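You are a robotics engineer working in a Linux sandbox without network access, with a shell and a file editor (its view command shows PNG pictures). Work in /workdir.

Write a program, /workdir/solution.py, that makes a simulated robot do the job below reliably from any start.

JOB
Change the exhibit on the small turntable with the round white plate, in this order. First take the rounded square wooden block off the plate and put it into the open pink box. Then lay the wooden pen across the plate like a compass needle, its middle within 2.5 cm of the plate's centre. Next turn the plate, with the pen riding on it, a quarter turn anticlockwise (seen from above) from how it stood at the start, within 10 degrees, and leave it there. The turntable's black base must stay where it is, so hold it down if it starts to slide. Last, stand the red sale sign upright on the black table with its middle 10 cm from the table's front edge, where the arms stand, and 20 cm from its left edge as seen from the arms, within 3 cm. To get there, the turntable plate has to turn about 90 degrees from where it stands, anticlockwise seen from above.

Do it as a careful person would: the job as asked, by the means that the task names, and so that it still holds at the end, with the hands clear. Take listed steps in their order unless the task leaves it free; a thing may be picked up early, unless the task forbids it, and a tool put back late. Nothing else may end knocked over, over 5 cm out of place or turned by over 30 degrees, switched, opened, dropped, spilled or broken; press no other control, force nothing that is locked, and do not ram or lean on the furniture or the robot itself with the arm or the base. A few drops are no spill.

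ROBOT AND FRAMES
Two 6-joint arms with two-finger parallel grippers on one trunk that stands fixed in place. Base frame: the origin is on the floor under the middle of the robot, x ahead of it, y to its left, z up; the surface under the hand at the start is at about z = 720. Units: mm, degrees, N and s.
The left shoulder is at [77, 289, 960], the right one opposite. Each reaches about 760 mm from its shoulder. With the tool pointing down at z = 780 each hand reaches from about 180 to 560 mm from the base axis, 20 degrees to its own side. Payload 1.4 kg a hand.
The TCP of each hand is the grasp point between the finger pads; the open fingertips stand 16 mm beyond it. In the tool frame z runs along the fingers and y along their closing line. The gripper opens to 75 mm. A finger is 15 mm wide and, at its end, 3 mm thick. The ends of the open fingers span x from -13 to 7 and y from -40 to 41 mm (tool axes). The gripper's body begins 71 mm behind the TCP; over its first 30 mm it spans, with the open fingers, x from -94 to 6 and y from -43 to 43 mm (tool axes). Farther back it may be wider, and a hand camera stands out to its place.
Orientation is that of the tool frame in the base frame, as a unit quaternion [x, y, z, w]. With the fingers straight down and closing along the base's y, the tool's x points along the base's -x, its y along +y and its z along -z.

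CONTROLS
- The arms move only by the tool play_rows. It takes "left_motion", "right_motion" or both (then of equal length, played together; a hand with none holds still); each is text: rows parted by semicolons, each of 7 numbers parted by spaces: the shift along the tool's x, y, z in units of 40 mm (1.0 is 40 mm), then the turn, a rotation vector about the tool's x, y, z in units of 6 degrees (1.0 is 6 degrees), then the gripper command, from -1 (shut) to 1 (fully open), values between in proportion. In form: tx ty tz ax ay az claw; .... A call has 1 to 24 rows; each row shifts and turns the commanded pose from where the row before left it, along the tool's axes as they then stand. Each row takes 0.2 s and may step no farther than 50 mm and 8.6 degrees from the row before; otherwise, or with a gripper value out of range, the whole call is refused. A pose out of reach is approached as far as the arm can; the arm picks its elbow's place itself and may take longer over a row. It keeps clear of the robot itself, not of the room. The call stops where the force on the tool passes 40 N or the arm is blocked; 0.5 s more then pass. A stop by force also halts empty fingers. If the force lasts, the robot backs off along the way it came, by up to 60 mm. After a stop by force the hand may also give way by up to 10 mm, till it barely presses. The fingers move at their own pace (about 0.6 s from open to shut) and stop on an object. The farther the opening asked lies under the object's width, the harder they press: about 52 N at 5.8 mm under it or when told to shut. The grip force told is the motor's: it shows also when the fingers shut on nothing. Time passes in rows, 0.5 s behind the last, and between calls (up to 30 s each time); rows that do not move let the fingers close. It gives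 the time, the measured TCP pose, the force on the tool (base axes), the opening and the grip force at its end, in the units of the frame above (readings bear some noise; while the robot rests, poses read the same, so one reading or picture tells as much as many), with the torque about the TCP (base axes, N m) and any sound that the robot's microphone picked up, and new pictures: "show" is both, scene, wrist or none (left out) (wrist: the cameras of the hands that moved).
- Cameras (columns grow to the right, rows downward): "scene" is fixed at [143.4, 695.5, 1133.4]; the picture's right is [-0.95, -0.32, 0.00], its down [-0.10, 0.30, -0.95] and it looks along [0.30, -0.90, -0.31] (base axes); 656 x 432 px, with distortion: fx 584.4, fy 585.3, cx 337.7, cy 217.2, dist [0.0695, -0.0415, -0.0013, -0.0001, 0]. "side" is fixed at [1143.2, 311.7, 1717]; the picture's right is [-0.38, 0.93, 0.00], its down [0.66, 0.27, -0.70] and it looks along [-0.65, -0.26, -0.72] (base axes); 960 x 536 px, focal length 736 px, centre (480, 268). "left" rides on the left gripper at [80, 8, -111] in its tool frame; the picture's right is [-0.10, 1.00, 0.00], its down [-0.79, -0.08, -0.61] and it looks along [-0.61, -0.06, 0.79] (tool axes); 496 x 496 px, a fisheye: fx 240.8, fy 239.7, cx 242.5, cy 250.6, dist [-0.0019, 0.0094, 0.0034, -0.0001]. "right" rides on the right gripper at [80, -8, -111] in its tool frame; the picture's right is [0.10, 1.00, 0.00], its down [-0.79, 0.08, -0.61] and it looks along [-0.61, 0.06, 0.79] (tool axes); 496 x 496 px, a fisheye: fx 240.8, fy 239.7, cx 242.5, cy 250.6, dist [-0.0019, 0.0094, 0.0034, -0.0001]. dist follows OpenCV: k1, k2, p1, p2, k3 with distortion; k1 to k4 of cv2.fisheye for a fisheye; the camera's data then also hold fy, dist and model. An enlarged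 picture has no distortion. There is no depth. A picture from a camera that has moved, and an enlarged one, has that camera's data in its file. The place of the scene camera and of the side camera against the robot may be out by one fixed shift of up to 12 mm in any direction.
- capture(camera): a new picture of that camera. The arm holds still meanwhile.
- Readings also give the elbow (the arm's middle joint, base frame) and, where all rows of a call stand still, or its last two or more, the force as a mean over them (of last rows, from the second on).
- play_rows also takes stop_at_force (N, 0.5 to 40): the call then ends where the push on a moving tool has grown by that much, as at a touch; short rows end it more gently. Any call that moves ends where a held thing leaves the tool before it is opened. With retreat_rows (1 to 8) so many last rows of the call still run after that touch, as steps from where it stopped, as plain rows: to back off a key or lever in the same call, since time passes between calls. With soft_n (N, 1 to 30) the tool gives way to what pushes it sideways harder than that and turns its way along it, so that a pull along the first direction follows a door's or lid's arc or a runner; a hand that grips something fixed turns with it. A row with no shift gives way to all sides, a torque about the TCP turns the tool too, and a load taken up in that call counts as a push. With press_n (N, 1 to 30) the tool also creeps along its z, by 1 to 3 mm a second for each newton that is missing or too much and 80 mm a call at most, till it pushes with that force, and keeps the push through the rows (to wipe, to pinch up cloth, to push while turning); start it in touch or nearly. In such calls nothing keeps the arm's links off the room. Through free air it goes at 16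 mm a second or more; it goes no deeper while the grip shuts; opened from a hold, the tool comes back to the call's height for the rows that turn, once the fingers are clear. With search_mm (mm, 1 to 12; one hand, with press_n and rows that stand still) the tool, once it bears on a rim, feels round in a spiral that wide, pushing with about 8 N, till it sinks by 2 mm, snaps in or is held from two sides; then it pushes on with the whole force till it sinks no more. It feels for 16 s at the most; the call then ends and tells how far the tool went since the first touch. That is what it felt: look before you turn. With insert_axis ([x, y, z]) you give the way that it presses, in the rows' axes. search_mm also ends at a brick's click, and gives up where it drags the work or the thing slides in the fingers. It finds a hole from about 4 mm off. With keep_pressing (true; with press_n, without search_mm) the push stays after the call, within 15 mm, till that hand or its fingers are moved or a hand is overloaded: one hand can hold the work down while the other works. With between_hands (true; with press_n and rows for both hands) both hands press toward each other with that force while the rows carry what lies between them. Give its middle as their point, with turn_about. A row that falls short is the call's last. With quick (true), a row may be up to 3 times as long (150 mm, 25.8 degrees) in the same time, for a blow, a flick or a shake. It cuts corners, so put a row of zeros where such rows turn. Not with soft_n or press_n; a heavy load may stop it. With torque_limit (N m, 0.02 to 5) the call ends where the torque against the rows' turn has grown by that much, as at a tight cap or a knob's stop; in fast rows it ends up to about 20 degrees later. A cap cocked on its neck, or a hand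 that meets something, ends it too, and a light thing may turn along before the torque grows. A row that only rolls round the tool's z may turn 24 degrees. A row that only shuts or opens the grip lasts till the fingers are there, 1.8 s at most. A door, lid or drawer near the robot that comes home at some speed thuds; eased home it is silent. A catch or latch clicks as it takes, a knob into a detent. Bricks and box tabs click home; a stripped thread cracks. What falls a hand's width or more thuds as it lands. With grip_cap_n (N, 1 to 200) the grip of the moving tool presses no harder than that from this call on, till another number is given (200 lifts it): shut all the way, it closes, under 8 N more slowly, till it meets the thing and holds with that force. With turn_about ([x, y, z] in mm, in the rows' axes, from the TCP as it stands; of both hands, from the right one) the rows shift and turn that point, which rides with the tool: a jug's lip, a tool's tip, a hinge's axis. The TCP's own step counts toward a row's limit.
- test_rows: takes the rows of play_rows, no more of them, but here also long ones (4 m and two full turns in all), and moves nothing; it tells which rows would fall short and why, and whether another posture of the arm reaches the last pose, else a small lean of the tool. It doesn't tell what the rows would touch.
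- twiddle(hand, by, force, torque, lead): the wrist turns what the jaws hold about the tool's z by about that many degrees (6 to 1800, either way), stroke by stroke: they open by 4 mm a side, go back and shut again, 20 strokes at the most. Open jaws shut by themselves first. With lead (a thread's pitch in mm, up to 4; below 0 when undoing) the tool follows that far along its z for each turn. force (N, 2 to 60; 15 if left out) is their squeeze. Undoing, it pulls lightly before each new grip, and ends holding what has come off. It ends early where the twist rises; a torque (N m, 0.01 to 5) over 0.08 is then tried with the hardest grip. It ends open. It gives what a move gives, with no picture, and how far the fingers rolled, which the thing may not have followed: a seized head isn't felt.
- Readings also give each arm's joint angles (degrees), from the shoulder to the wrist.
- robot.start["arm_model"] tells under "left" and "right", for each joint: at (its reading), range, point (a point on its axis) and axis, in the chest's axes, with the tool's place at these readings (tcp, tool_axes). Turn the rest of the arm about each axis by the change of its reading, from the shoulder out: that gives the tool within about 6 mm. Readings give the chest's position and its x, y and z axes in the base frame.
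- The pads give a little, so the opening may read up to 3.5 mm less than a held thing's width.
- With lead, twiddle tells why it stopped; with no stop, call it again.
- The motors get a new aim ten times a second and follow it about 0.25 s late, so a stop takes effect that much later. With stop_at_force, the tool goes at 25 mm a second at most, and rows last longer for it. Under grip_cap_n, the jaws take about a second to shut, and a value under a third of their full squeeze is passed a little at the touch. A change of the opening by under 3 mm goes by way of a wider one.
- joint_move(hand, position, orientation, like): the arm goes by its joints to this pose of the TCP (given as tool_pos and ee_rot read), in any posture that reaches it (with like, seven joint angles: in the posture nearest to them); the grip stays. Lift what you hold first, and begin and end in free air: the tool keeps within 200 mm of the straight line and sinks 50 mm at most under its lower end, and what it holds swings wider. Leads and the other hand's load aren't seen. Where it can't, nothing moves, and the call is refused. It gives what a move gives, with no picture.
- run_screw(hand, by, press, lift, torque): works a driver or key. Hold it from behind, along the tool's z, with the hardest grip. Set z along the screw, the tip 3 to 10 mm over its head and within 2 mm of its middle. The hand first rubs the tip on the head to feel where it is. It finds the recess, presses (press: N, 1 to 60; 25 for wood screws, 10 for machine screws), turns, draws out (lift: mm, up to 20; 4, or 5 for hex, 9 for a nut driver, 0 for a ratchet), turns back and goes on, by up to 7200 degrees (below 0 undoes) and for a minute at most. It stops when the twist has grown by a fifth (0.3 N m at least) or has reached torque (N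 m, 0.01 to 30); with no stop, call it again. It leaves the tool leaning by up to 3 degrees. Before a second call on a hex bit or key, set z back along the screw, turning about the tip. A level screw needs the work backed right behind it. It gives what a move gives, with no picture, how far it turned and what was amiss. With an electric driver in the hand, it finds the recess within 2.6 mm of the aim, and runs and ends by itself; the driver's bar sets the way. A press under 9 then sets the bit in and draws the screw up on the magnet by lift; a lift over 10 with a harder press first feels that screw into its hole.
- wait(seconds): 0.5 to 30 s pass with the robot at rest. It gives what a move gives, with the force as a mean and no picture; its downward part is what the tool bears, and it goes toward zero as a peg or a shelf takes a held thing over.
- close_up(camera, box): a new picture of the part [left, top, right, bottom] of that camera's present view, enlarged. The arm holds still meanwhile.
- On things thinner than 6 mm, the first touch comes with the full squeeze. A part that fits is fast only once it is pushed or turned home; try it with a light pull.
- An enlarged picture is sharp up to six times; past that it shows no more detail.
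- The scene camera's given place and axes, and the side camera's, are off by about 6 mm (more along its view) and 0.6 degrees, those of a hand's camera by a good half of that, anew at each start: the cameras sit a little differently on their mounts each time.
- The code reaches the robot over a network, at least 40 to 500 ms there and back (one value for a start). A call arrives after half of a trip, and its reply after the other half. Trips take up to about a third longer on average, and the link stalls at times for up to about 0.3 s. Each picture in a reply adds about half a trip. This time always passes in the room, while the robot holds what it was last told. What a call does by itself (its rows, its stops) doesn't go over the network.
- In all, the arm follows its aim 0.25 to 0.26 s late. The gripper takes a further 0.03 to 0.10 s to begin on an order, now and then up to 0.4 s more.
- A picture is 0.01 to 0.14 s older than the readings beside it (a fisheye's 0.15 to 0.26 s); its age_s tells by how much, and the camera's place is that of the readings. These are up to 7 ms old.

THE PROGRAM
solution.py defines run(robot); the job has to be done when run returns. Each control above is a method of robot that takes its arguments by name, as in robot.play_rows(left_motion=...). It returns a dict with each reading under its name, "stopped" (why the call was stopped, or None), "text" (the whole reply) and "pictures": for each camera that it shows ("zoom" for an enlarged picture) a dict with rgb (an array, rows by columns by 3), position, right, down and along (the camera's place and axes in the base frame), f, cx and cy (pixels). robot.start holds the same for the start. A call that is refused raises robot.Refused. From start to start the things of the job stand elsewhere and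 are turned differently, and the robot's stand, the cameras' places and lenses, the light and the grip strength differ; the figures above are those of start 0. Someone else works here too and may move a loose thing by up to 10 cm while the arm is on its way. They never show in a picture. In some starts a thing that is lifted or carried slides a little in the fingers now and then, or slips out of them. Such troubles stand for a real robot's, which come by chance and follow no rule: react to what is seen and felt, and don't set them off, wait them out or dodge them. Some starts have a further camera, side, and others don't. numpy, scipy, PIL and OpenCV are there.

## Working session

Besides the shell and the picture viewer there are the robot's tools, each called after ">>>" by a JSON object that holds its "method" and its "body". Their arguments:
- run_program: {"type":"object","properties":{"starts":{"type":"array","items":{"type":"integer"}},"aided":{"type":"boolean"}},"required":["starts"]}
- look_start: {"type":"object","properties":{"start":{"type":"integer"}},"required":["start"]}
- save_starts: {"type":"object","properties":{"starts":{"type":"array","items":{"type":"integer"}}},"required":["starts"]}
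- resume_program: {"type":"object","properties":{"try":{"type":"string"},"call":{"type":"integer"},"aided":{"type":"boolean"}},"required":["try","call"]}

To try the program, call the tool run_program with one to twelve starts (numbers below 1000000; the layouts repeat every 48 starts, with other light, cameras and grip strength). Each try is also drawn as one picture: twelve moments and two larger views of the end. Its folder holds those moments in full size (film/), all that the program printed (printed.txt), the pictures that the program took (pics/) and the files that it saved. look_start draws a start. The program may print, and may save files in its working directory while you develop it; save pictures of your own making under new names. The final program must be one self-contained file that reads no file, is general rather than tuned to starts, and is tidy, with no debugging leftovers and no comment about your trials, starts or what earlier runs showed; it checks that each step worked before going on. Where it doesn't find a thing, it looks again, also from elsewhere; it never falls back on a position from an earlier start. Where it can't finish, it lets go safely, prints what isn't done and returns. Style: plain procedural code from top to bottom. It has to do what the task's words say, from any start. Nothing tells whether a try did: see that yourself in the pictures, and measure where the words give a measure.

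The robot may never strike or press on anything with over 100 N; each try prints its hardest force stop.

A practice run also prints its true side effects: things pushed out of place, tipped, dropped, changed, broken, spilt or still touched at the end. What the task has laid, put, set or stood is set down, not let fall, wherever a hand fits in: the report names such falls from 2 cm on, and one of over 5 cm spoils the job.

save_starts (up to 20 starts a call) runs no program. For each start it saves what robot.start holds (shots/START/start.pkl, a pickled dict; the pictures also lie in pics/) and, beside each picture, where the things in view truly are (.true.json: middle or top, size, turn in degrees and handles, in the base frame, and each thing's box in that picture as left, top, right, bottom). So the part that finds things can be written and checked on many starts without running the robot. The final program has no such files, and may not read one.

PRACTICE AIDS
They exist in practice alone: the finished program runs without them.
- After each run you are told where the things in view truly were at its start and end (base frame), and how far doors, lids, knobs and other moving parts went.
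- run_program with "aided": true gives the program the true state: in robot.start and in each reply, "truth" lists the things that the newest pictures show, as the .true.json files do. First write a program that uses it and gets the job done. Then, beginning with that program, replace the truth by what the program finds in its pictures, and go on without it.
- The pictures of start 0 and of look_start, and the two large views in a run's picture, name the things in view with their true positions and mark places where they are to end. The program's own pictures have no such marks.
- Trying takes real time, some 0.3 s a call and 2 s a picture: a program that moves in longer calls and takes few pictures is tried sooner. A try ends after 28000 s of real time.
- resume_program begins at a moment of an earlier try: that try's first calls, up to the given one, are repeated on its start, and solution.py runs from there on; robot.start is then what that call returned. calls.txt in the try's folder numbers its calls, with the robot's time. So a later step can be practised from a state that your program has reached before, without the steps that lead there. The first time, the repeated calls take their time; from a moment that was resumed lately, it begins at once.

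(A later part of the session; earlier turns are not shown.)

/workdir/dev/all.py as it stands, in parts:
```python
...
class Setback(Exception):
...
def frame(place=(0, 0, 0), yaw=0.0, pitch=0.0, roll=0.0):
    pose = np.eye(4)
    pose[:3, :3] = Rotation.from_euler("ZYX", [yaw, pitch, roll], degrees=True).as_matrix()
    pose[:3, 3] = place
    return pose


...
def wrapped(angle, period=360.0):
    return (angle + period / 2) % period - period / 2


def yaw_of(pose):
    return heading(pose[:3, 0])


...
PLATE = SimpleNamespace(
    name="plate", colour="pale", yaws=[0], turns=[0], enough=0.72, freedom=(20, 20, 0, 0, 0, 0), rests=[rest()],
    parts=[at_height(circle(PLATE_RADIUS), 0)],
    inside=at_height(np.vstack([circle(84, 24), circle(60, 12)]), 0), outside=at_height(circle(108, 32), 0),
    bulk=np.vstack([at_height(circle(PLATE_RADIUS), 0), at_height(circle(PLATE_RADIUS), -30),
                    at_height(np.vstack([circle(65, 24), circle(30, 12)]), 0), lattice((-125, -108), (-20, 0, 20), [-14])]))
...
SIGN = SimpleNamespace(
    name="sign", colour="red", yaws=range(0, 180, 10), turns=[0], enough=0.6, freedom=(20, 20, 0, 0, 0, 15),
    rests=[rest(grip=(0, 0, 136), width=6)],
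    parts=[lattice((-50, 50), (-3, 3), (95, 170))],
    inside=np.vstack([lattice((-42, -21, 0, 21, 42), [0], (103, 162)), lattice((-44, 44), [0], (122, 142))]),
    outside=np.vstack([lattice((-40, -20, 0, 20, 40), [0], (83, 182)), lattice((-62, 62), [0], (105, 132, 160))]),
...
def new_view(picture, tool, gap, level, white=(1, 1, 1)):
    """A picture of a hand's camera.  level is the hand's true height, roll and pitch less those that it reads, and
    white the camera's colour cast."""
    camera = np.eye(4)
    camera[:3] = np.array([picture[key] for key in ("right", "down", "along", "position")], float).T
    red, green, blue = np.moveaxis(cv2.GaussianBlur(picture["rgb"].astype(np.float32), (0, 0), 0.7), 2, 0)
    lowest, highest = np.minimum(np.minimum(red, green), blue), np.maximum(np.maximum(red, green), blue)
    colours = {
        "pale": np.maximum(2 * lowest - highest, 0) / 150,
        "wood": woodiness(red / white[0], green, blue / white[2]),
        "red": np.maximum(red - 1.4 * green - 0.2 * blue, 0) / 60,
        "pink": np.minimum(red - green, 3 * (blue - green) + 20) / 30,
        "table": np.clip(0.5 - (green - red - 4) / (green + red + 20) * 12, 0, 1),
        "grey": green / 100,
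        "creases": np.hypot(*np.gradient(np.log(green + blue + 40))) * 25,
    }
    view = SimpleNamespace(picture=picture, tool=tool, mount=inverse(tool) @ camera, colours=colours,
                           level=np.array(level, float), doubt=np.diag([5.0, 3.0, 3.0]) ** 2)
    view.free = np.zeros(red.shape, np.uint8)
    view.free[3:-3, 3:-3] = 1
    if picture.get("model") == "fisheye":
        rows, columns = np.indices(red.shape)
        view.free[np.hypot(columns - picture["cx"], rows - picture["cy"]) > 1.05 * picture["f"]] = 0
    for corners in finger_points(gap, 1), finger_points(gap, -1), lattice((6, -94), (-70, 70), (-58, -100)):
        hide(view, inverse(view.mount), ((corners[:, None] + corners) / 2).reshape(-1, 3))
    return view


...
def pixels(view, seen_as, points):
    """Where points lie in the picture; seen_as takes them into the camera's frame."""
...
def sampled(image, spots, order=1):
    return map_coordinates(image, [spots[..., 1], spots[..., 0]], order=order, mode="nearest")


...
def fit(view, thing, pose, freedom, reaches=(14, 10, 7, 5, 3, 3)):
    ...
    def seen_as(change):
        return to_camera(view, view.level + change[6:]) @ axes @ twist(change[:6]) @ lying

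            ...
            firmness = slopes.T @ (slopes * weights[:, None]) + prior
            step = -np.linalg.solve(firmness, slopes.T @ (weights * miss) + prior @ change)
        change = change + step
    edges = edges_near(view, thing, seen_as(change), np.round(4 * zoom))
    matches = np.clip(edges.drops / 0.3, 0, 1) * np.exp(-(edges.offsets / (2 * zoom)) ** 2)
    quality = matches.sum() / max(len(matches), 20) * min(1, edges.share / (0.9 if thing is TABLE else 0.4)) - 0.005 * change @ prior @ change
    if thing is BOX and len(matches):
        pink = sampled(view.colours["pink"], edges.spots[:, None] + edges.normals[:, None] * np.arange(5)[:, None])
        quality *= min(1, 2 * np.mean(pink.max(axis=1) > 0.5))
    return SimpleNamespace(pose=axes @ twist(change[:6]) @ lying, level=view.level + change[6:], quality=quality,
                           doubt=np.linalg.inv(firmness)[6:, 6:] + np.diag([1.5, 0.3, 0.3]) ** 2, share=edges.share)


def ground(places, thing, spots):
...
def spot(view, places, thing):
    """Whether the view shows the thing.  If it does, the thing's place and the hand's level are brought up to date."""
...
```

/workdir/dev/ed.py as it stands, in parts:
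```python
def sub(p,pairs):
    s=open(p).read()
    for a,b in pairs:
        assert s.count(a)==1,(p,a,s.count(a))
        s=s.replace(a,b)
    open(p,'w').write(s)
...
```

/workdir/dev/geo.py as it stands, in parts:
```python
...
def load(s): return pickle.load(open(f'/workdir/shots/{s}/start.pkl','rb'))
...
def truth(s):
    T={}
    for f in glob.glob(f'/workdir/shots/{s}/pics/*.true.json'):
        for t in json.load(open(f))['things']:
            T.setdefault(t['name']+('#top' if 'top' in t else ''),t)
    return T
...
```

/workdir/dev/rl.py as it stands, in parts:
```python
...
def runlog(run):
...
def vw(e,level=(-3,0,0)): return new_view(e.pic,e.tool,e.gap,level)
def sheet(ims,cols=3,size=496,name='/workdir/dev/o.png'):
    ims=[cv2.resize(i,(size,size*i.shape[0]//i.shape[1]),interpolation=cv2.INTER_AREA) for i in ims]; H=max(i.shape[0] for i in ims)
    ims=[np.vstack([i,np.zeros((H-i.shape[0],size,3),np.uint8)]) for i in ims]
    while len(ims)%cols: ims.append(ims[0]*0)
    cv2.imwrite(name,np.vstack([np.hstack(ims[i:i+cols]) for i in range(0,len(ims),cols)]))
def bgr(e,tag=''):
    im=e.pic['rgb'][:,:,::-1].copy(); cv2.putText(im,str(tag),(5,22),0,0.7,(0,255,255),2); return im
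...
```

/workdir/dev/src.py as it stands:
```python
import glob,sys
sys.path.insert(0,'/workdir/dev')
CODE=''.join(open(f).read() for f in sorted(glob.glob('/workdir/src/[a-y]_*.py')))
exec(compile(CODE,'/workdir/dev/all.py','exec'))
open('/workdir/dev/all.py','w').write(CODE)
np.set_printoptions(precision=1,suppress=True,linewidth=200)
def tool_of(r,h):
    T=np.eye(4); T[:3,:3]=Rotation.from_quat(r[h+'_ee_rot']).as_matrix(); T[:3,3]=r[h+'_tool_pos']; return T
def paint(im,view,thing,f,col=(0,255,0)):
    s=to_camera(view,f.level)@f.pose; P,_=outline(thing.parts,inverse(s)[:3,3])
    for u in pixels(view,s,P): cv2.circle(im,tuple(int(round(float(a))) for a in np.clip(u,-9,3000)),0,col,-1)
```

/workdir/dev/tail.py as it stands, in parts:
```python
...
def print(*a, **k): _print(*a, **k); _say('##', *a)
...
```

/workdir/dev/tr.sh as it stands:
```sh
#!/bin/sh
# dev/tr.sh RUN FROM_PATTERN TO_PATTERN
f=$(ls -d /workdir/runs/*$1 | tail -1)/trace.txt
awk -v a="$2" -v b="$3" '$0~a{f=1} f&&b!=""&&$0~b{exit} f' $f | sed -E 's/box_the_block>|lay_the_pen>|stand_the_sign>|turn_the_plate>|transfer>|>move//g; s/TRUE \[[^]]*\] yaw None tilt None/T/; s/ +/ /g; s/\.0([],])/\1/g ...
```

```bash
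cd /workdir && dev/tr.sh 014_start21 'lay_the_pen' 'push_plate' | head -70; cat runs/014_start21/printed.txt
```

```text
32-32 r find>take_over>park>travel 1 [ 320 -310 980] y0 p15 err [-0.6 1.7 -1.4] 0.3 gap 36.0 F [ 0 0 -2]33 L; plate q0.98 at [472.4 4.2 762. ] T 0.6; pen q0.97 at [520.3 244.2 720. ] yaw -1 tilt 0 TRUE [516, 245, 741] yaw 0.0 tilt 0 ; level [-7. 2.2 2.8]
34-35 l pick_up>advance 13 [509 244 834] y-1 p25 err [-0.5 -0.6 0.4] 0.2 gap 75.0 F [-3 1 1]
36 L; plate q1.00 at [473.7 6.4 762. ] T 0.6; pen q0.96 at [518.3 247.8 720. ] yaw -1 tilt 0 TRUE [516, 245, 741] yaw 0.0 tilt 0 ; level [-8.1 2.4 2.1]
37-38 l pick_up 1 [517 248 787] y-1 p25 err [0.2 0.2 0.3] 0.2 gap 50.8 F [-5 1 2]
39-39 l pick_up 1 [517 248 762] y-1 p25 err [-0.3 0.1 1.7] 0.2 gap 50.8 F [0 0 2]
41-41 l pick_up 1 [516 248 802] y-2 p25 err [ 1.4 0.7 -1.3] 0.2 gap 0.0 F [ 0 1 -1]
## setback: the left arm was stopped: stopped in row 6 (left hand): the held thing left the tool; the commanded pose is now the measured one
43-43 l clear_hands>let_go 1 [513 249 880] y-2 p25 err [ 0.8 -0.5 -1.8] 0.3 gap 30.0 F [ 0 1 -2]
44-44 l clear_hands>park>travel 1 [320 310 980] y0 p15 err [ 0.6 -0.1 4.7] 0.3 gap 30.0 F [6 1 2]
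45 L; plate q0.99 at [471.3 4.5 762. ] T 0.6; pen q0.97 at [506.9 248.1 720. ] yaw 178 tilt 0 TRUE [518, 248, 741] yaw -1.0 tilt 0 ; level [-7.1 2.2 2.8]
47-48 l pick_up>advance 12 [489 249 834] y-2 p25 err [-0.3 -0.2 -1.3] 0.3 gap 74.8 F [ 1 0 -2]
49 L; plate q0.99 at [473. 5.1 762. ] T 0.6; pen q0.96 at [521. 249.2 720. ] yaw -2 tilt 0 TRUE [518, 248, 741] yaw -1.0 tilt 0 ; level [-9.1 2.5 2.3]
50-51 l pick_up 1 [520 249 787] y-2 p25 err [-0.7 -0.1 0.1] 0.4 gap 50.8 F [-7 0 1]
52-52 l pick_up 1 [520 249 762] y-2 p25 err [-0.6 -0.6 -0.5] 0.3 gap 50.8 F [0 1 2]
54-55 l pick_up 1 [520 249 801] y-3 p25 err [ 1.5 -0.7 -0.1] 0.3 gap 0.0 F [ 5 -1 0]
## setback: the left arm was stopped: stopped in row 2 (left hand): the held thing left the tool; the commanded pose is now the measured one
57-57 l clear_hands>let_go 1 [517 249 879] y-3 p25 err [ 1.6 0.2 -2.3] 0.5 gap 30.0 F [ 0 -1 -2]
58-58 l clear_hands>park>travel 1 [320 310 980] y0 p15 err [-3.8 -1.4 2.9] 0.2 gap 30.0 F [ 4 -2 3]
59 L; plate q0.99 at [471.8 5.6 762. ] T 0.6; pen q0.97 at [505.6 250.6 720. ] yaw 180 tilt 0 TRUE [516, 250, 741] yaw 0.0 tilt 0 ; level [-7.6 2.4 2.7]
61-62 l pick_up>advance 12 [488 251 834] y-0 p25 err [-1. 0.3 -1.9] 0.6 gap 74.8 F [-1 0 -3]
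63 L; plate q0.99 at [471.9 4. 762. ] T 0.6; pen q0.97 at [519.4 250.1 720. ] yaw -1 tilt 0 TRUE [516, 250, 741] yaw 0.0 tilt 0 ; level [-8.2 2.5 2.2]
64-65 l pick_up 1 [518 250 787] y-1 p25 err [-0.8 -0.5 -1.6] 0.4 gap 50.8 F [-1 0 0]
66-66 l pick_up 1 [518 250 762] y-1 p25 err [-0.3 0.1 1.8] 0.1 gap 50.8 F [ 2 -1 2]
68-69 l pick_up 1 [517 250 802] y-1 p25 err [ 0.1 -0.3 -0.1] 0.1 gap 6.0 F [-1 0 -2]
70 L; held q0.91/0.91 [517.5 251.9 759.9] yaw -1 tilt 0 change [-1.9 2.1 -0. 0. 0. -0.1] TRUE ([515, 249, 779], 0, 0); plate q0.99 at [472.4 7.4 762. ] T 0.6; level [-8.2 2.5 2.4]
71-72 l carry>advance 15 [471 6 834] y-35 p25 err [ 1.1 -0.4 -0.6] 0.2 gap 6.0 F [-5 3 0]
73 L; held q0.84/0.91 [473.3 7.1 791.4] yaw -35 tilt 0 change [-0.2 -0.1 0. -0. -0. -0.2] TRUE ([474, 14, 810], -34, 2); plate q0.99 at [476.8 -4.3 762. ] T 0.6; level [-9.5 4. 1.5]
74-75 l set_down 1 [476 -6 816] y-36 p25 err [1. 0.7 0.4] 0.3 gap 6.0 F [-4 3 -1]
76-76 l set_down 1 [476 -6 803] y-36 p25 err [ 0.2 -1.6 3.9] 0.3 gap 6.0 F [ 1 -1 3]
78-78 l set_down 1 [472 -5 886] y-36 p25 err [-0.1 1.3 -3.9] 0.4 gap 36.0 F [ 1 0 -2]
79-80 l inspect_exhibit>read_plate>travel 1 [469 -4 894] y-37 p25 err [-0.3 -1. 2.7] 0.4 gap 36.0 F [-5 4 -1]
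81 L; plate q0.99 at [476.9 -4.3 762. ] T 0.6; pen q0.95 at [477.1 -4.8 762. ] yaw -36 tilt 0 TRUE [478, 1, 783] yaw -34.0 tilt 0 ; level [-8.8 4. 1.4]
83-83 l inspect_exhibit>read_plate>travel 1 [469 -4 894] y-37 p25 err [ 0.6 -0.8 -1.7] 0.3 gap 36.0 F [-2 2 -1]
84 L; plate q0.99 at [477.5 -3.7 762. ] T 0.6; pen q0.94 at [477.8 -4.2 762. ] yaw -36 tilt 0 TRUE [478, 1, 783] yaw -34.0 tilt 0 ; level [-8.7 3.9 1.3]

setback: the left arm was stopped: stopped in row 6 (left hand): the held thing left the tool; the commanded pose is now the measured one
setback: the left arm was stopped: stopped in row 2 (left hand): the held thing left the tool; the commanded pose is now the measured one
sign off by [-1. -6.] 18
done
calls 146 pictures 37 cpu 19
```

```bash
cd /workdir && python - <<'E'
import pickle,numpy as np
np.set_printoptions(precision=2,suppress=True,linewidth=200)
R=pickle.load(open('dev/red.pkl','rb'))
for d,n,row in R:
    b=np.array(row['b']); o=np.array(row['old'])
    if np.hypot(b[1],b[2])>25 or abs(b[3])>10 or (o[0]>b[0]+0.1 and o[0]>.6): print(d,n,'old',o,'b',b)
E
```

```text
013_start10 5 old [ 0. nan nan nan] b [   0.69 -445.83 -211.48  -20.51]
013_start10 115 old [ 0.77  4.76 -9.3  -3.52] b [0.59  nan  nan  nan]
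013_start10 117 old [  0.64  76.07 -68.52  -2.08] b [   0.64  153.44 -252.25    1.44]
013_start10 120 old [0.55  nan  nan  nan] b [  0.67  30.4  -99.01 -13.66]
013_start11 45 old [  0.87  19.03  -6.65 -19.23] b [  0.87  12.18  -8.19 -18.04]
/013_start2 5 old [ 0. nan nan nan] b [   0.6  -281.59 -107.42  -56.44]
/013_start4 5 old [ 0. nan nan nan] b [   0.72 -348.3  -141.4    54.56]
/013_start5 43 old [ 0. nan nan nan] b [   0.65 -348.42 -157.83  -84.13]
/013_start7 34 old [ 0. nan nan nan] b [   0.67 -259.35 -199.64   79.38]
014_start13 103 old [0.07  nan  nan  nan] b [   0.69 -229.52 -285.    -42.55]
014_start15 30 old [0.6 nan nan nan] b [ 0.65 -8.8  -3.07 21.84]
014_start16 5 old [ 0. nan nan nan] b [   0.84 -327.24 -206.09   80.35]
014_start16 32 old [  0.93 -18.4  -17.19  -2.98] b [  0.98 -22.91 -16.95   0.85]
014_start20 44 old [ 0. nan nan nan] b [   0.6  -214.43 -300.     86.24]
014_start20 277 old [ 0. nan nan nan] b [   0.65 -207.89 -315.39  -42.14]
014_start22 5 old [ 0. nan nan nan] b [   0.74 -323.13  -13.28   29.52]
014_start22 39 old [  0.79 -33.36  35.97  18.25] b [  0.76 -60.1   63.04  17.61]
014_start24 51 old [  0.65   6.22  12.35 -14.61] b [  0.67   4.44  11.11 -13.4 ]
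014_start24 65 old [  0.61  12.35   9.19 -22.92] b [  0.65   6.04   8.88 -17.12]
014_start24 75 old [  0.66   7.41  11.45 -15.62] b [  0.7    4.16  10.19 -13.31]
014_start24 77 old [  0.67   7.2   11.43 -15.47] b [  0.7    5.97  10.95 -12.92]
```

```bash
cd /workdir && cat > dev/t_x.py <<'E'
exec(open('/workdir/dev/rl.py').read().split("if __name__")[0])
def variants(pic):
    r,g,b=np.moveaxis(cv2.GaussianBlur(pic['rgb'].astype(np.float32),(0,0),0.7),2,0)
    return np.maximum(r-np.maximum(g,b)-np.abs(g-b+0.12*(r-g))-4,0)/55
ims=[];ms=[]
for run,n in (('014_start16',5),('013_start4',5),('013_start10',117)):
    e=runlog(run)[n]; v=vw(e); places={}
    places['plate']=frame((*e.truth['plate']['centre'][:2],762)); spot(v,places,PLATE)
    v.colours['red']=variants(e.pic); spot(v,places,SIGN)
    im=bgr(e,n); paint(im,v,SIGN,SimpleNamespace(pose=places['sign'],level=v.level)); ims.append(im)
    ms.append(cv2.cvtColor((np.clip(v.colours['red']/2,0,1)*255).astype(np.uint8),cv2.COLOR_GRAY2BGR))
sheet(ims+ms)
E
python dev/t_x.py
```

```text
(no output)
```

View /workdir/dev/o.png

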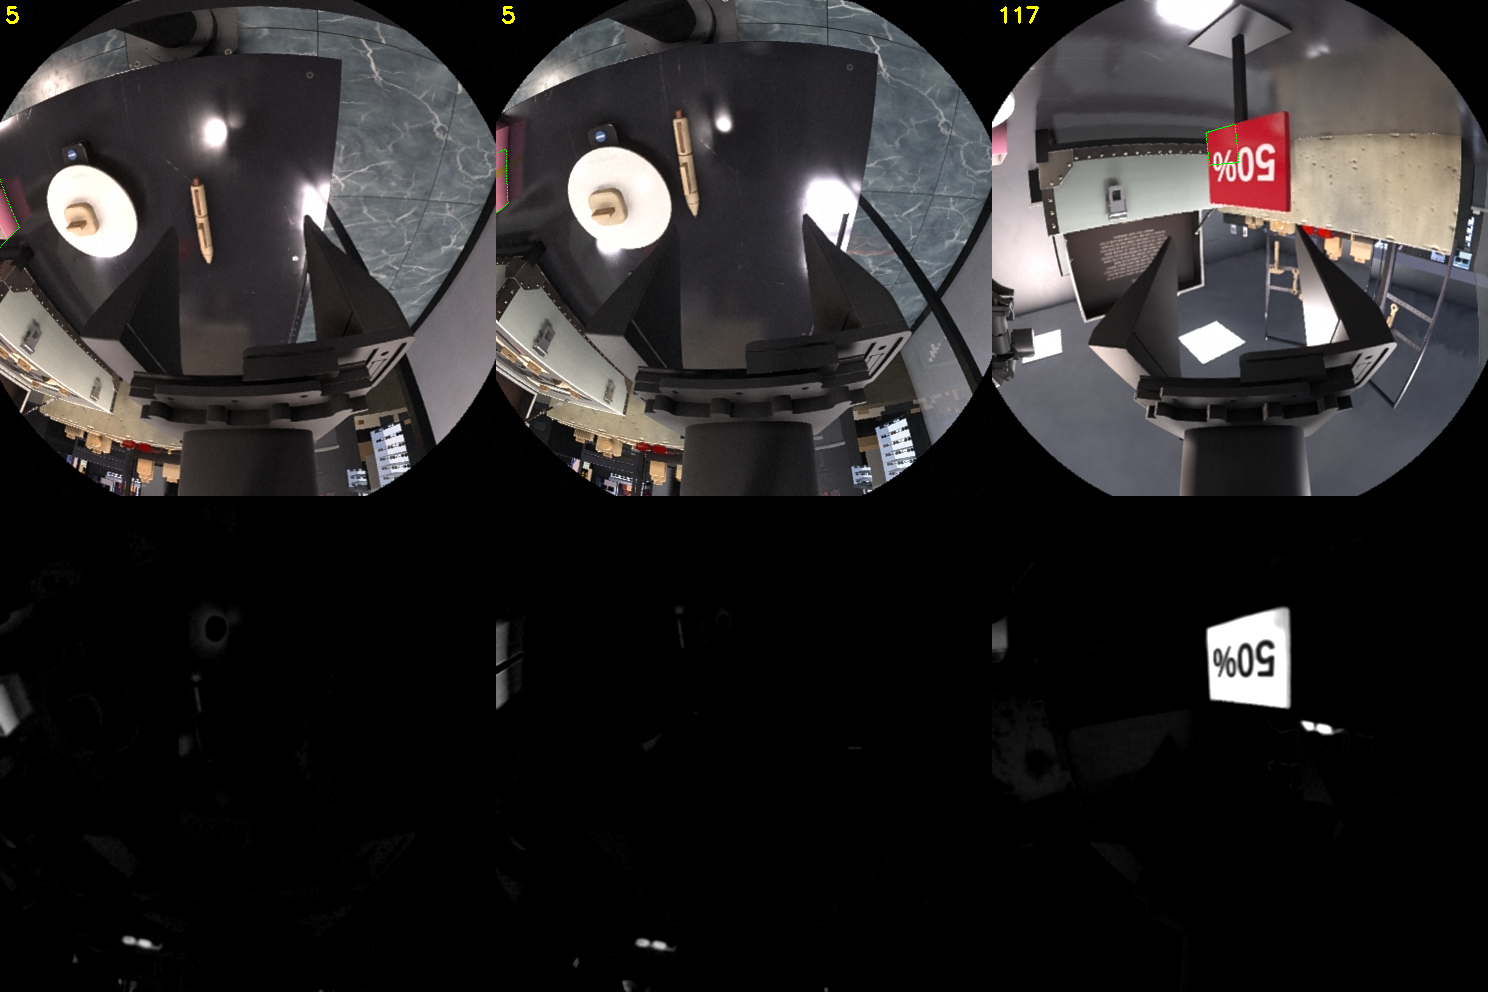

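```bash
cd /workdir && cat dev/ed.py dev/t_chk.py && cp -r src dev/src_v2 && python - <<'E'
exec(open('/workdir/dev/ed.py').read())
sub(B,[('''        "red": np.maximum(red - 1.4 * green - 0.2 * blue, 0) / 60,
''','''        "red": np.maximum(red - np.maximum(green, blue) - np.abs(green - blue + 0.12 * (red - green)) - 4, 0) / 55,
        "deep red": (red - 1.4 * green - 0.2 * blue) / 60,
'''),
('''        quality *= min(1, 2 * np.mean(pink.max(axis=1) > 0.5))
''','''        quality *= min(1, 2 * np.mean(pink.max(axis=1) > 0.5))
    if thing is SIGN:
        inside = pixels(view, seen_as(change), thing.inside)
        quality *= min(1, 3 * np.mean(sampled(view.colours["deep red"], inside) > 0.6))
''')])
E
cat > dev/t_red.py <<'E'
exec(open('/workdir/dev/rl.py').read().split("if __name__")[0])
from multiprocessing import Pool
cv2.setNumThreads(1)
def one(d):
    out=[]
    for n,e in runlog(d).items():
        if e.zoom or 'sign' not in e.truth or abs(e.truth['sign']['centre'][2]-805)>1 or e.hand!='left': continue
        t=e.truth['sign']; v=vw(e); places={}
        if 'plate' in e.truth:
            places['plate']=frame((*e.truth['plate']['centre'][:2],762)); spot(v,places,PLATE)
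        row={}
        for k in ('blank','known'):
            w=SimpleNamespace(**vars(v)); p=dict(places)
            if k=='known': p['sign']=frame((t['centre'][0]+6,t['centre'][1]-6,720),t['yaw']+4)
            ok=spot(w,p,SIGN)
            row[k]=(w.quality,)+((*(p['sign'][:2,3]-t['centre'][:2]),wrapped(yaw_of(p['sign'])-t['yaw'],180)) if ok else (np.nan,)*3)
        out.append((d[-11:],n,row))
    return out
if __name__=='__main__':
    np.set_printoptions(precision=2)
    ds=sorted(glob.glob('/workdir/runs/01[34]_*'))
    R=sum(Pool(2).map(one,ds,1),[])
    pickle.dump(R,open('/workdir/dev/red2.pkl','wb'))
    for k in R[0][2]:
        A=np.array([r[2][k] for r in R]); ok=~np.isnan(A[:,1]); er=np.hypot(A[ok,1],A[ok,2])
        print(k,len(A),'found',ok.sum(),'q>.7',(A[:,0]>.7).sum(),'q>.85',(A[:,0]>.85).sum(),'meanq %.3f'%A[:,0].mean(),'err med %.1f'%np.median(er),'>25',(er>25).sum(),'yaw>10',(np.abs(A[ok,3])>10).sum())
    for d,n,row in R:
        if any(np.hypot(b[1],b[2])>25 or abs(b[3])>10 for b in row.values()): print(d,n,*[np.array(b) for b in row.values()])
E
time python dev/t_red.py
```

```text
def sub(p,pairs):
    s=open(p).read()
    for a,b in pairs:
        assert s.count(a)==1,(p,a,s.count(a))
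        s=s.replace(a,b)
    open(p,'w').write(s)
def block(p,a,b,new):
    s=open(p).read(); i=s.index(a); j=s.index(b,i) if b else len(s); open(p,'w').write(s[:i]+new+s[j:])
A,B,C,D=('/workdir/src/'+n for n in('a_head.py','b_see.py','c_arm.py','d_job.py'))
exec(open('/workdir/dev/rl.py').read().replace("__name__=='__main__'","False"))
import re,os
def views():
    out=[]
    for d in sorted(glob.glob('/workdir/runs/01[2-9]_*')):
        if not os.path.exists(d+'/trace.txt'): continue
        T=open(d+'/trace.txt').read(); E=runlog(d)
        for m in re.finditer(r'(\d+) LOOK stand_the_sign>locate\n',T):
            e=E[int(m.group(1))]
            if 'plate' in e.truth and 'sign' in e.truth: out.append((d[-11:],int(m.group(1)),e))
    return out
if __name__=='__main__':
  V=views(); pickle.dump(V,open('/workdir/dev/chk.pkl','wb'))
  R=[]
  for d,n,e in V:
    pc=np.array(e.truth['plate']['centre']); sc=np.array(e.truth['sign']['centre']); corner=pc+[-220,420,0]
    P={'plate':frame((*pc[:2],762)),'table':frame((*corner[:2],720)),'sign':frame((*sc[:2],720),e.truth['sign']['yaw'])}
    v=vw(e,(0,0,0)); o=[]; r=[]
    for k in range(3):
        ok=[spot(v,P,t) for t in(PLATE,TABLE,SIGN)]
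        err=carried(inverse(P['table']),P['sign'][:3,3])[:2]-(sc-corner)[:2]; r+=list(err)
        if k in(0,2): o+=[err,v.level.copy()]
    rel=carried(inverse(P['table']),P['plate'][:3,3])[:2]-[220,-420]
    R.append(r); print(d,n,int(all(ok)),*o,'plate rel',rel)
  R=np.array(R); print(R.mean(0),R.std(0))
blank 587 found 425 q>.7 416 q>.85 391 meanq 0.717 err med 9.1 >25 4 yaw>10 8
known 587 found 429 q>.7 420 q>.85 394 meanq 0.727 err med 9.1 >25 4 yaw>10 2
013_start10 49 [ 0. nan nan nan] [  0.74  34.83 -11.07  -8.11]
013_start10 117 [   0.64  153.44 -252.25    1.44] [   0.64  153.44 -252.25    1.44]
013_start10 120 [  0.67  30.4  -99.01 -13.66] [  0.67  30.4  -99.01 -13.66]
013_start11 45 [  0.87  12.18  -8.19 -18.04] [ 0.88  2.21 -5.86 -1.06]
014_start15 30 [ 0.65 -8.8  -3.07 21.84] [ 0.65 -8.8  -3.07 21.84]
014_start16 32 [  0.98 -22.91 -16.95   0.85] [  0.98 -19.82 -17.04  -2.19]
014_start22 39 [  0.76 -60.1   63.04  17.61] [ 0.83 -2.98 12.47  7.68]
014_start24 51 [  0.67   4.44  11.11 -13.4 ] [ 0.68 -6.27 12.2   1.05]
014_start24 65 [  0.65   6.04   8.88 -17.12] [ 0.66 -6.26 11.2   0.98]
014_start24 75 [  0.7    4.16  10.19 -13.31] [ 0.72 -5.31 11.55  0.54]
014_start24 77 [  0.7    5.97  10.95 -12.92] [ 0.7  -5.23 11.52  0.23]
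real	0m44.209s
user	1m14.178s
sys	0m0.694s
```

```bash
cd /workdir && dev/tr.sh 013_start10 'stand_the_sign' 'check_the' | head -60; python dev/rl.py 013_start10 113 115 117 120 2>&1 | tail -1
```

```text
111 L; plate q0.97 at [423.8 -14.1 762. ] T 87.0; sign q0.97 at [722.4 79.2 720. ] yaw 90 tilt 0 TRUE [719, 94, 805] yaw -90.0 tilt 0 ; level [-21.2 5.3 3.6]
113-114 l pick_up>advance 8 [547 75 899] y-44 p45 err [ 0.2 -0.9 -0.6] 0.1 gap 74.9 F [-2 1 -2]
115 L; plate q0.99 at [427.3 -4.4 762. ] T 87.0; sign q0.98 at [721.7 84.9 720. ] yaw 88 tilt 0 TRUE [719, 94, 805] yaw -90.0 tilt 0 ; level [-26.8 3.6 5.4]
116-116 l pick_up>advance 8 [650 154 902] y-50 p68 err [0.3 0.7 1. ] 0.1 gap 74.9 F [-4 -1 1]
117 L; plate q0.26 NOT FOUND T 87.0; sign q0.97 at [709.2 93.8 720. ] yaw 89 tilt 0 TRUE [719, 94, 805] yaw -90.0 tilt 0 ; level [-28.5 0.6 5.9]
118-119 l pick_up>advance 2 [680 171 905] y-61 p75 err [-1.1 -1.1 -0.4] 0.1 gap 74.9 F [-4 0 1]
120 L; plate q0.42 NOT FOUND T 87.0; sign q0.96 at [705.7 94.3 720. ] yaw 89 tilt 0 TRUE [719, 94, 805] yaw -90.0 tilt 0 ; level [-26.2 0.1 6.1]
121-121 l pick_up 2 [686 155 880] y-61 p75 err [-0.6 1.1 -0.4] 0.2 gap 74.9 F [-7 1 1]
122-122 l pick_up 1 [712 109 856] y-61 p75 err [ 0.9 -0.1 0.4] 0.4 gap 74.9 F [-9 2 1]
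123-123 l pick_up 1 [701 103 856] y-61 p75 err [ 2. 1.3 -1.3] 0.5 gap 6.8 F [ 9 0 -2]
125-126 l pick_up 1 [703 104 876] y-60 p75 err [-0.3 1.1 -3.2] 0.8 gap 5.7 F [ 4 0 -3]
127 L; held q0.08/0.17 [707.3 90.3 738.7] yaw 120 tilt 1 change [-0. 0. 0. -0. 0. -0.] TRUE ([723, 89, 822], -58, 1); plate q0.00 NOT FOUND T 87.0; level [-26.2 0.1 6.1]
128-128 l carry>advance 7 [571 148 874] y-63 p75 err [ 0.5 -0. -0.6] 0.1 gap 5.7 F [ 6 -1 -3]
129 L; held q0.08/0.49 [576.2 132.1 739.2] yaw 117 tilt 0 change [ 0. 0. 0. 0. -0. 0.] TRUE ([593, 126, 827], -62, 1); plate q0.88 at [415.1 8.9 762. ] T 87.0; level [-24.6 1.1 5.8]
130-131 l carry>advance 8 [433 200 876] y-67 p75 err [0.1 0.1 1.5] 0.7 gap 5.7 F [ 0 -2 -4]
132 L; held q0.03/0.17 [439. 185.6 742.9] yaw 113 tilt 1 change [-0. 0. 0. 0. 0. -0.] TRUE ([454, 176, 835], -66, 2); plate q0.74 at [411.8 12.2 762. ] T 87.0; level [-20.6 0.3 6.2]
133-134 l carry>advance 7 [308 233 876] y-70 p75 err [2.2 0.5 1.6] 1.2 gap 5.7 F [ 1 2 -3]
135 L; held q0.18/0.33 [314.7 216.2 743.8] yaw 111 tilt 0 change [-0. 0. 0. -0. -0. -0.] TRUE ([330, 206, 843], -67, 3); plate q0.55 NOT FOUND T 87.0; level [-20.6 0.3 6.2]
136-137 l set_down 1 [308 233 866] y-70 p75 err [-1.9 -0.3 0. ] 0.5 gap 5.7 F [ 2 2 -4]
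138-138 l set_down 1 [308 233 853] y-70 p75 err [ 1.8 -0.3 1.6] 0.5 gap 5.7 F [-1 1 -1]
140-140 l set_down 1 [307 241 929] y-69 p76 err [-1. 1.6 1. ] 0.8 gap 74.6 F [ 0 -1 -1]
141-141 l travel 1 [382 237 990] y0 p3 err [1.3 0.1 3.8] 1.1 gap 74.6 F [-4 1 -2]
142 L; plate q0.85 at [428.6 -2.9 762. ] T 87.0; table q0.95 at [213.3 410.1 720. ] yaw -0 tilt 0; sign q0.83 at [324.5 186.6 720. ] yaw 102 tilt 0 TRUE [324, 194, 805] yaw -78.0 tilt 0 ; level [-15.3 1.5 6.9]
## sign off by [ 12. -23.] 12
## setback: the sign isn't at its place
143-143 l clear_hands>park>travel 1 [320 310 980] y0 p15 err [-0.5 -0.2 0.8] 0.3 gap 74.6 F [ 3 -1 1]
144 L; plate q0.92 at [427.9 6.3 762. ] T 87.0; sign q0.75 at [327. 195.1 720. ] yaw 102 tilt 0 TRUE [324, 194, 805] yaw -78.0 tilt 0 ; level [-14.3 1.1 5.9]
145-145 l pick_up>advance 8 [239 199 958] y-78 p15 err [-0.7 1.1 -0.4] 0.1 gap 74.6 F [0 0 0]
146 L; plate q0.88 at [420.8 -10.8 762. ] T 87.0; sign q0.87 at [320. 177.2 720. ] yaw 101 tilt 0 TRUE [324, 194, 805] yaw -78.0 tilt 0 ; level [-14.1 4.1 4.9]
147-148 l pick_up 2 [317 194 919] y-79 p15 err [-2.4 0.3 -1.3] 0.5 gap 74.6 F [3 0 2]
149-149 l pick_up 1 [320 180 856] y-79 p15 err [-0.3 0.6 0.9] 0.5 gap 74.6 F [1 1 2]
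150-150 l pick_up 1 [320 180 856] y-79 p15 err [-0.3 0.7 0.6] 0.3 gap 6.0 F [-3 2 0]
152-153 l pick_up 1 [319 181 878] y-79 p15 err [ 0.3 -0.2 0.2] 0.6 gap 5.7 F [ 4 -1 -2]
154 L; held q0.93/0.95 [319.3 179.4 742.2] yaw 100 tilt 1 change [ 3.2 1.9 0. 0. 0. -1. ] TRUE ([320, 192, 826], -78, 0); plate q0.99 at [427.9 -6.7 762. ] T 87.0; level [-14.1 3.9 5. ]
155-156 l carry>advance 2 [315 210 878] y-89 p15 err [ 0.7 0.5 -0.1] 0.2 gap 5.7 F [ 3 -2 -2]
157 L; held q0.96/0.96 [313.8 210. 741.9] yaw 90 tilt 0 change [-0.2 -0. -0. -0. -0. 0. ] TRUE ([314, 219, 827], -89, 1); plate q0.99 at [428.6 -2.5 762. ] T 87.0; level [-14.4 3.2 5.3]
158-159 l set_down 1 [315 210 868] y-89 p15 err [1.8 0.2 4.3] 0.6 gap 5.7 F [ 2 -1 -4]
160-160 l set_down 1 [315 210 855] y-89 p15 err [-0.3 -1.3 0. ] 0.3 gap 5.7 F [0 1 3]
162-162 l set_down 1 [315 211 933] y-89 p15 err [ 0.8 -0.4 2.3] 0.3 gap 74.9 F [-2 0 -3]
163-163 l travel 1 [383 230 990] y0 p3 err [0.3 1. 0.7] 0.3 gap 74.9 F [-5 1 -3]
164 L; plate q0.87 at [430.8 1. 762. ] T 87.0; table q0.96 at [212.5 415.3 720. ] yaw 0 tilt 0; sign q0.89 at [313.3 216.5 720. ] yaw 91 tilt 0 TRUE [314, 221, 805] yaw -89.0 tilt 0 ; level [-11.6 2.1 7.3]
## sign off by [-0. 1.] 1

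KeyError: 113
```

```bash
cd /workdir && python - <<'E'
import pickle,glob,re,numpy as np
N={'wooden soap bar':'block','wooden pen':'pen','sale sign':'sign'}
for d in sorted(glob.glob('runs/01[34]_*')):
    st,L=pickle.load(open(d+'/log.pkl','rb')); T=open(d+'/trace.txt').read(); o=[]
    ms=list(re.finditer(r'(\d+)-(\d+) [lr] (\w+)>transfer>set_down>move 1 \[[^\]]*\] y(\S+) p(\d+)',T))
    for a in ms[1::3]:
        n=int(a.group(2)); nm={'box_the_block':'block','lay_the_pen':'pen','stand_the_sign':'sign','turn_the_plate':'pen'}[a.group(3)]
        z=[[t for t in L[k-1][2].get('truth',[]) if N.get(t['name'])==nm and 'centre' in t] for k in (n-1,n,n+1,n+2)]
        o.append('%s p%s %s'%(nm,a.group(5),[(t[0]['centre'][2],t[0].get('tilt')) if t else None for t in z]))
    print(d[5:],*o,sep=' | ')
E
```

```text
013_start1 | block p32 [(757.0, 2), (744.0, 1), (743.0, 0), (743.0, 0)] | pen p25 [(793.0, 1), (784.0, 1), (783.0, 0), (783.0, 0)] | sign p66 [(820.0, 2), (810.0, 3), (805.0, 0), (805.0, 0)] | sign p15 [(817.0, 1), (806.0, 1), (805.0, 0), (805.0, 0)]
013_start10 | block p8 [(757.0, 6), (747.0, 6), (743.0, 0), (743.0, 0)] | pen p25 [(794.0, 0), (784.0, 0), (783.0, 0), (783.0, 0)] | sign p75 [(833.0, 3), (822.0, 3), (805.0, 0), (805.0, 0)] | sign p15 [(821.0, 0), (805.0, 0), (805.0, 0), (805.0, 0)]
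013_start11 | block p35 [(756.0, 1), (744.0, 0), (743.0, 0), (743.0, 0)] | pen p25 [(796.0, 1), (784.0, 1), (783.0, 0), (783.0, 0)] | sign p70 [(808.0, 4), (806.0, 2), (805.0, 0), (805.0, 0)] | sign p14 [(817.0, 1), (806.0, 1), (805.0, 0), (805.0, 0)]
013_start12 | block p6 [(757.0, 0), (745.0, 0), (743.0, 0), (743.0, 0)] | pen p25 [(795.0, 0), (786.0, 1), (783.0, 0), (783.0, 0)] | sign p55 [(822.0, 1), (809.0, 1), (805.0, 0), (805.0, 0)] | sign p15 [(815.0, 1), (806.0, 1), (805.0, 0), (805.0, 0)]
013_start2 | block p38 [(756.0, 2), (745.0, 2), (743.0, 0), (743.0, 0)] | pen p5 [(795.0, 1), (783.0, 1), (783.0, 0), (783.0, 0)] | sign p65 [(814.0, 1), (806.0, 1), (805.0, 0), (805.0, 0)] | sign p15 [(818.0, 1), (805.0, 0), (805.0, 0), (805.0, 0)]
013_start4 | block p35 [(759.0, 2), (746.0, 2), (743.0, 0), (743.0, 0)] | pen p25 [(797.0, 0), (783.0, 0), (783.0, 0), (783.0, 0)] | sign p75 [(829.0, 2), (816.0, 1), (805.0, 0), (805.0, 0)]
013_start5 | block p10 [(759.0, 0), (746.0, 0), (743.0, 0), (743.0, 0)] | pen p22 [(794.0, 1), (783.0, 1), (783.0, 0), (783.0, 0)] | sign p65 [(806.0, 2), (805.0, 0), (805.0, 0), (805.0, 0)] | sign p14 [(819.0, 1), (806.0, 1), (805.0, 0), (805.0, 0)]
013_start6 | block p20 [(757.0, 1), (747.0, 0), (743.0, 0), (743.0, 0)] | pen p15 [(799.0, 1), (783.0, 1), (783.0, 0), (783.0, 0)] | sign p15 [(816.0, 0), (805.0, 0), (805.0, 0), (805.0, 0)]
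013_start7 | block p38 [(755.0, 2), (745.0, 2), (743.0, 0), (743.0, 0)] | pen p25 [(794.0, 1), (784.0, 0), (783.0, 0), (783.0, 0)] | sign p24 [(824.0, 1), (807.0, 1), (805.0, 0), (805.0, 0)]
013_start8 | block p35 [(759.0, 1), (745.0, 0), (743.0, 0), (743.0, 0)] | pen p25 [(798.0, 0), (784.0, 1), (783.0, 0), (783.0, 0)] | sign p75 [(817.0, 3), (807.0, 3), (805.0, 0), (805.0, 0)] | sign p15 [(814.0, 1), (806.0, 1), (805.0, 0), (805.0, 0)]
014_start13 | block p38 [(756.0, 2), (745.0, 3), (743.0, 0), (743.0, 0)] | pen p20 [(791.0, 1), (787.0, 0), (783.0, 0), (783.0, 0)] | sign p30 [(823.0, 0), (810.0, 0), (805.0, 0), (805.0, 0)]
014_start14 | block p38 [(757.0, 2), (745.0, 3), (743.0, 0), (743.0, 0)] | pen p20 [(796.0, 0), (783.0, 0), (783.0, 0), (783.0, 0)] | sign p45 [(826.0, 3), (814.0, 3), (805.0, 0), (805.0, 0)] | sign p15 [(818.0, 1), (807.0, 0), (805.0, 0), (805.0, 0)]
014_start15 | block p15 [(758.0, 0), (744.0, 0), (743.0, 0), (743.0, 0)] | pen p24 [(795.0, 1), (784.0, 0), (783.0, 0), (783.0, 0)] | sign p80 [(827.0, 4), (813.0, 3), (805.0, 0), (805.0, 0)]
014_start16 | block p39 [(755.0, 1), (744.0, 2), (743.0, 0), (743.0, 0)] | pen p25 [(796.0, 1), (784.0, 1), (783.0, 0), (783.0, 0)] | sign p70 [(817.0, 5), (808.0, 5), (805.0, 0), (805.0, 0)] | sign p15 [(817.0, 1), (805.0, 1), (805.0, 0), (805.0, 0)]
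014_start17 | block p5 [(758.0, 1), (746.0, 0), (743.0, 0), (743.0, 0)] | pen p25 [(796.0, 2), (786.0, 2), (783.0, 0), (783.0, 0)] | sign p65 [(814.0, 2), (806.0, 2), (805.0, 0), (805.0, 0)]
014_start18 | block p11 [(758.0, 5), (746.0, 4), (743.0, 0), (743.0, 0)] | pen p25 [(793.0, 0), (785.0, 1), (783.0, 0), (783.0, 0)] | sign p55 [(806.0, 1), (805.0, 0), (805.0, 0), (805.0, 0)]
014_start19 | block p37 [(755.0, 3), (745.0, 3), (743.0, 0), (743.0, 0)] | pen p15 [(794.0, 0), (783.0, 1), (783.0, 0), (783.0, 0)] | sign p25 [(823.0, 1), (809.0, 1), (805.0, 0), (805.0, 0)]
014_start20 | block p37 [(755.0, 2), (745.0, 3), (743.0, 0), (743.0, 0)] | pen p30 [(798.0, 1), (783.0, 0), (783.0, 0), (783.0, 0)]
014_start21 | block p38 [(753.0, 5), (746.0, 5), (743.0, 0), (743.0, 0)] | pen p25 [(793.0, 0), (784.0, 1), (783.0, 0), (783.0, 0)] | sign p70 [(817.0, 2), (806.0, 2), (805.0, 0), (805.0, 0)]
014_start22 | block p38 [(756.0, 2), (745.0, 2), (743.0, 0), (743.0, 0)] | pen p25 [(788.0, 2), (785.0, 2), (783.0, 0), (783.0, 0)] | sign p75 [(819.0, 2), (808.0, 3), (805.0, 0), (805.0, 0)] | sign p15 [(818.0, 1), (806.0, 1), (805.0, 0), (805.0, 0)]
014_start23 | block p37 [(757.0, 1), (745.0, 2), (743.0, 0), (743.0, 0)] | pen p25 [(783.0, 101), (771.0, 101), (770.0, 103), (770.0, 103)] | sign p45 [(819.0, 1), (805.0, 0), (805.0, 0), (805.0, 0)]
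014_start24 | block p38 [(756.0, 2), (744.0, 2), (743.0, 0), (743.0, 0)] | pen p25 [(794.0, 0), (783.0, 0), (783.0, 0), (783.0, 0)] | sign p75 [(806.0, 1), (807.0, 2), (805.0, 0), (805.0, 0)] | sign p15 [(832.0, 1), (821.0, 1), (805.0, 0), (805.0, 0)]
```

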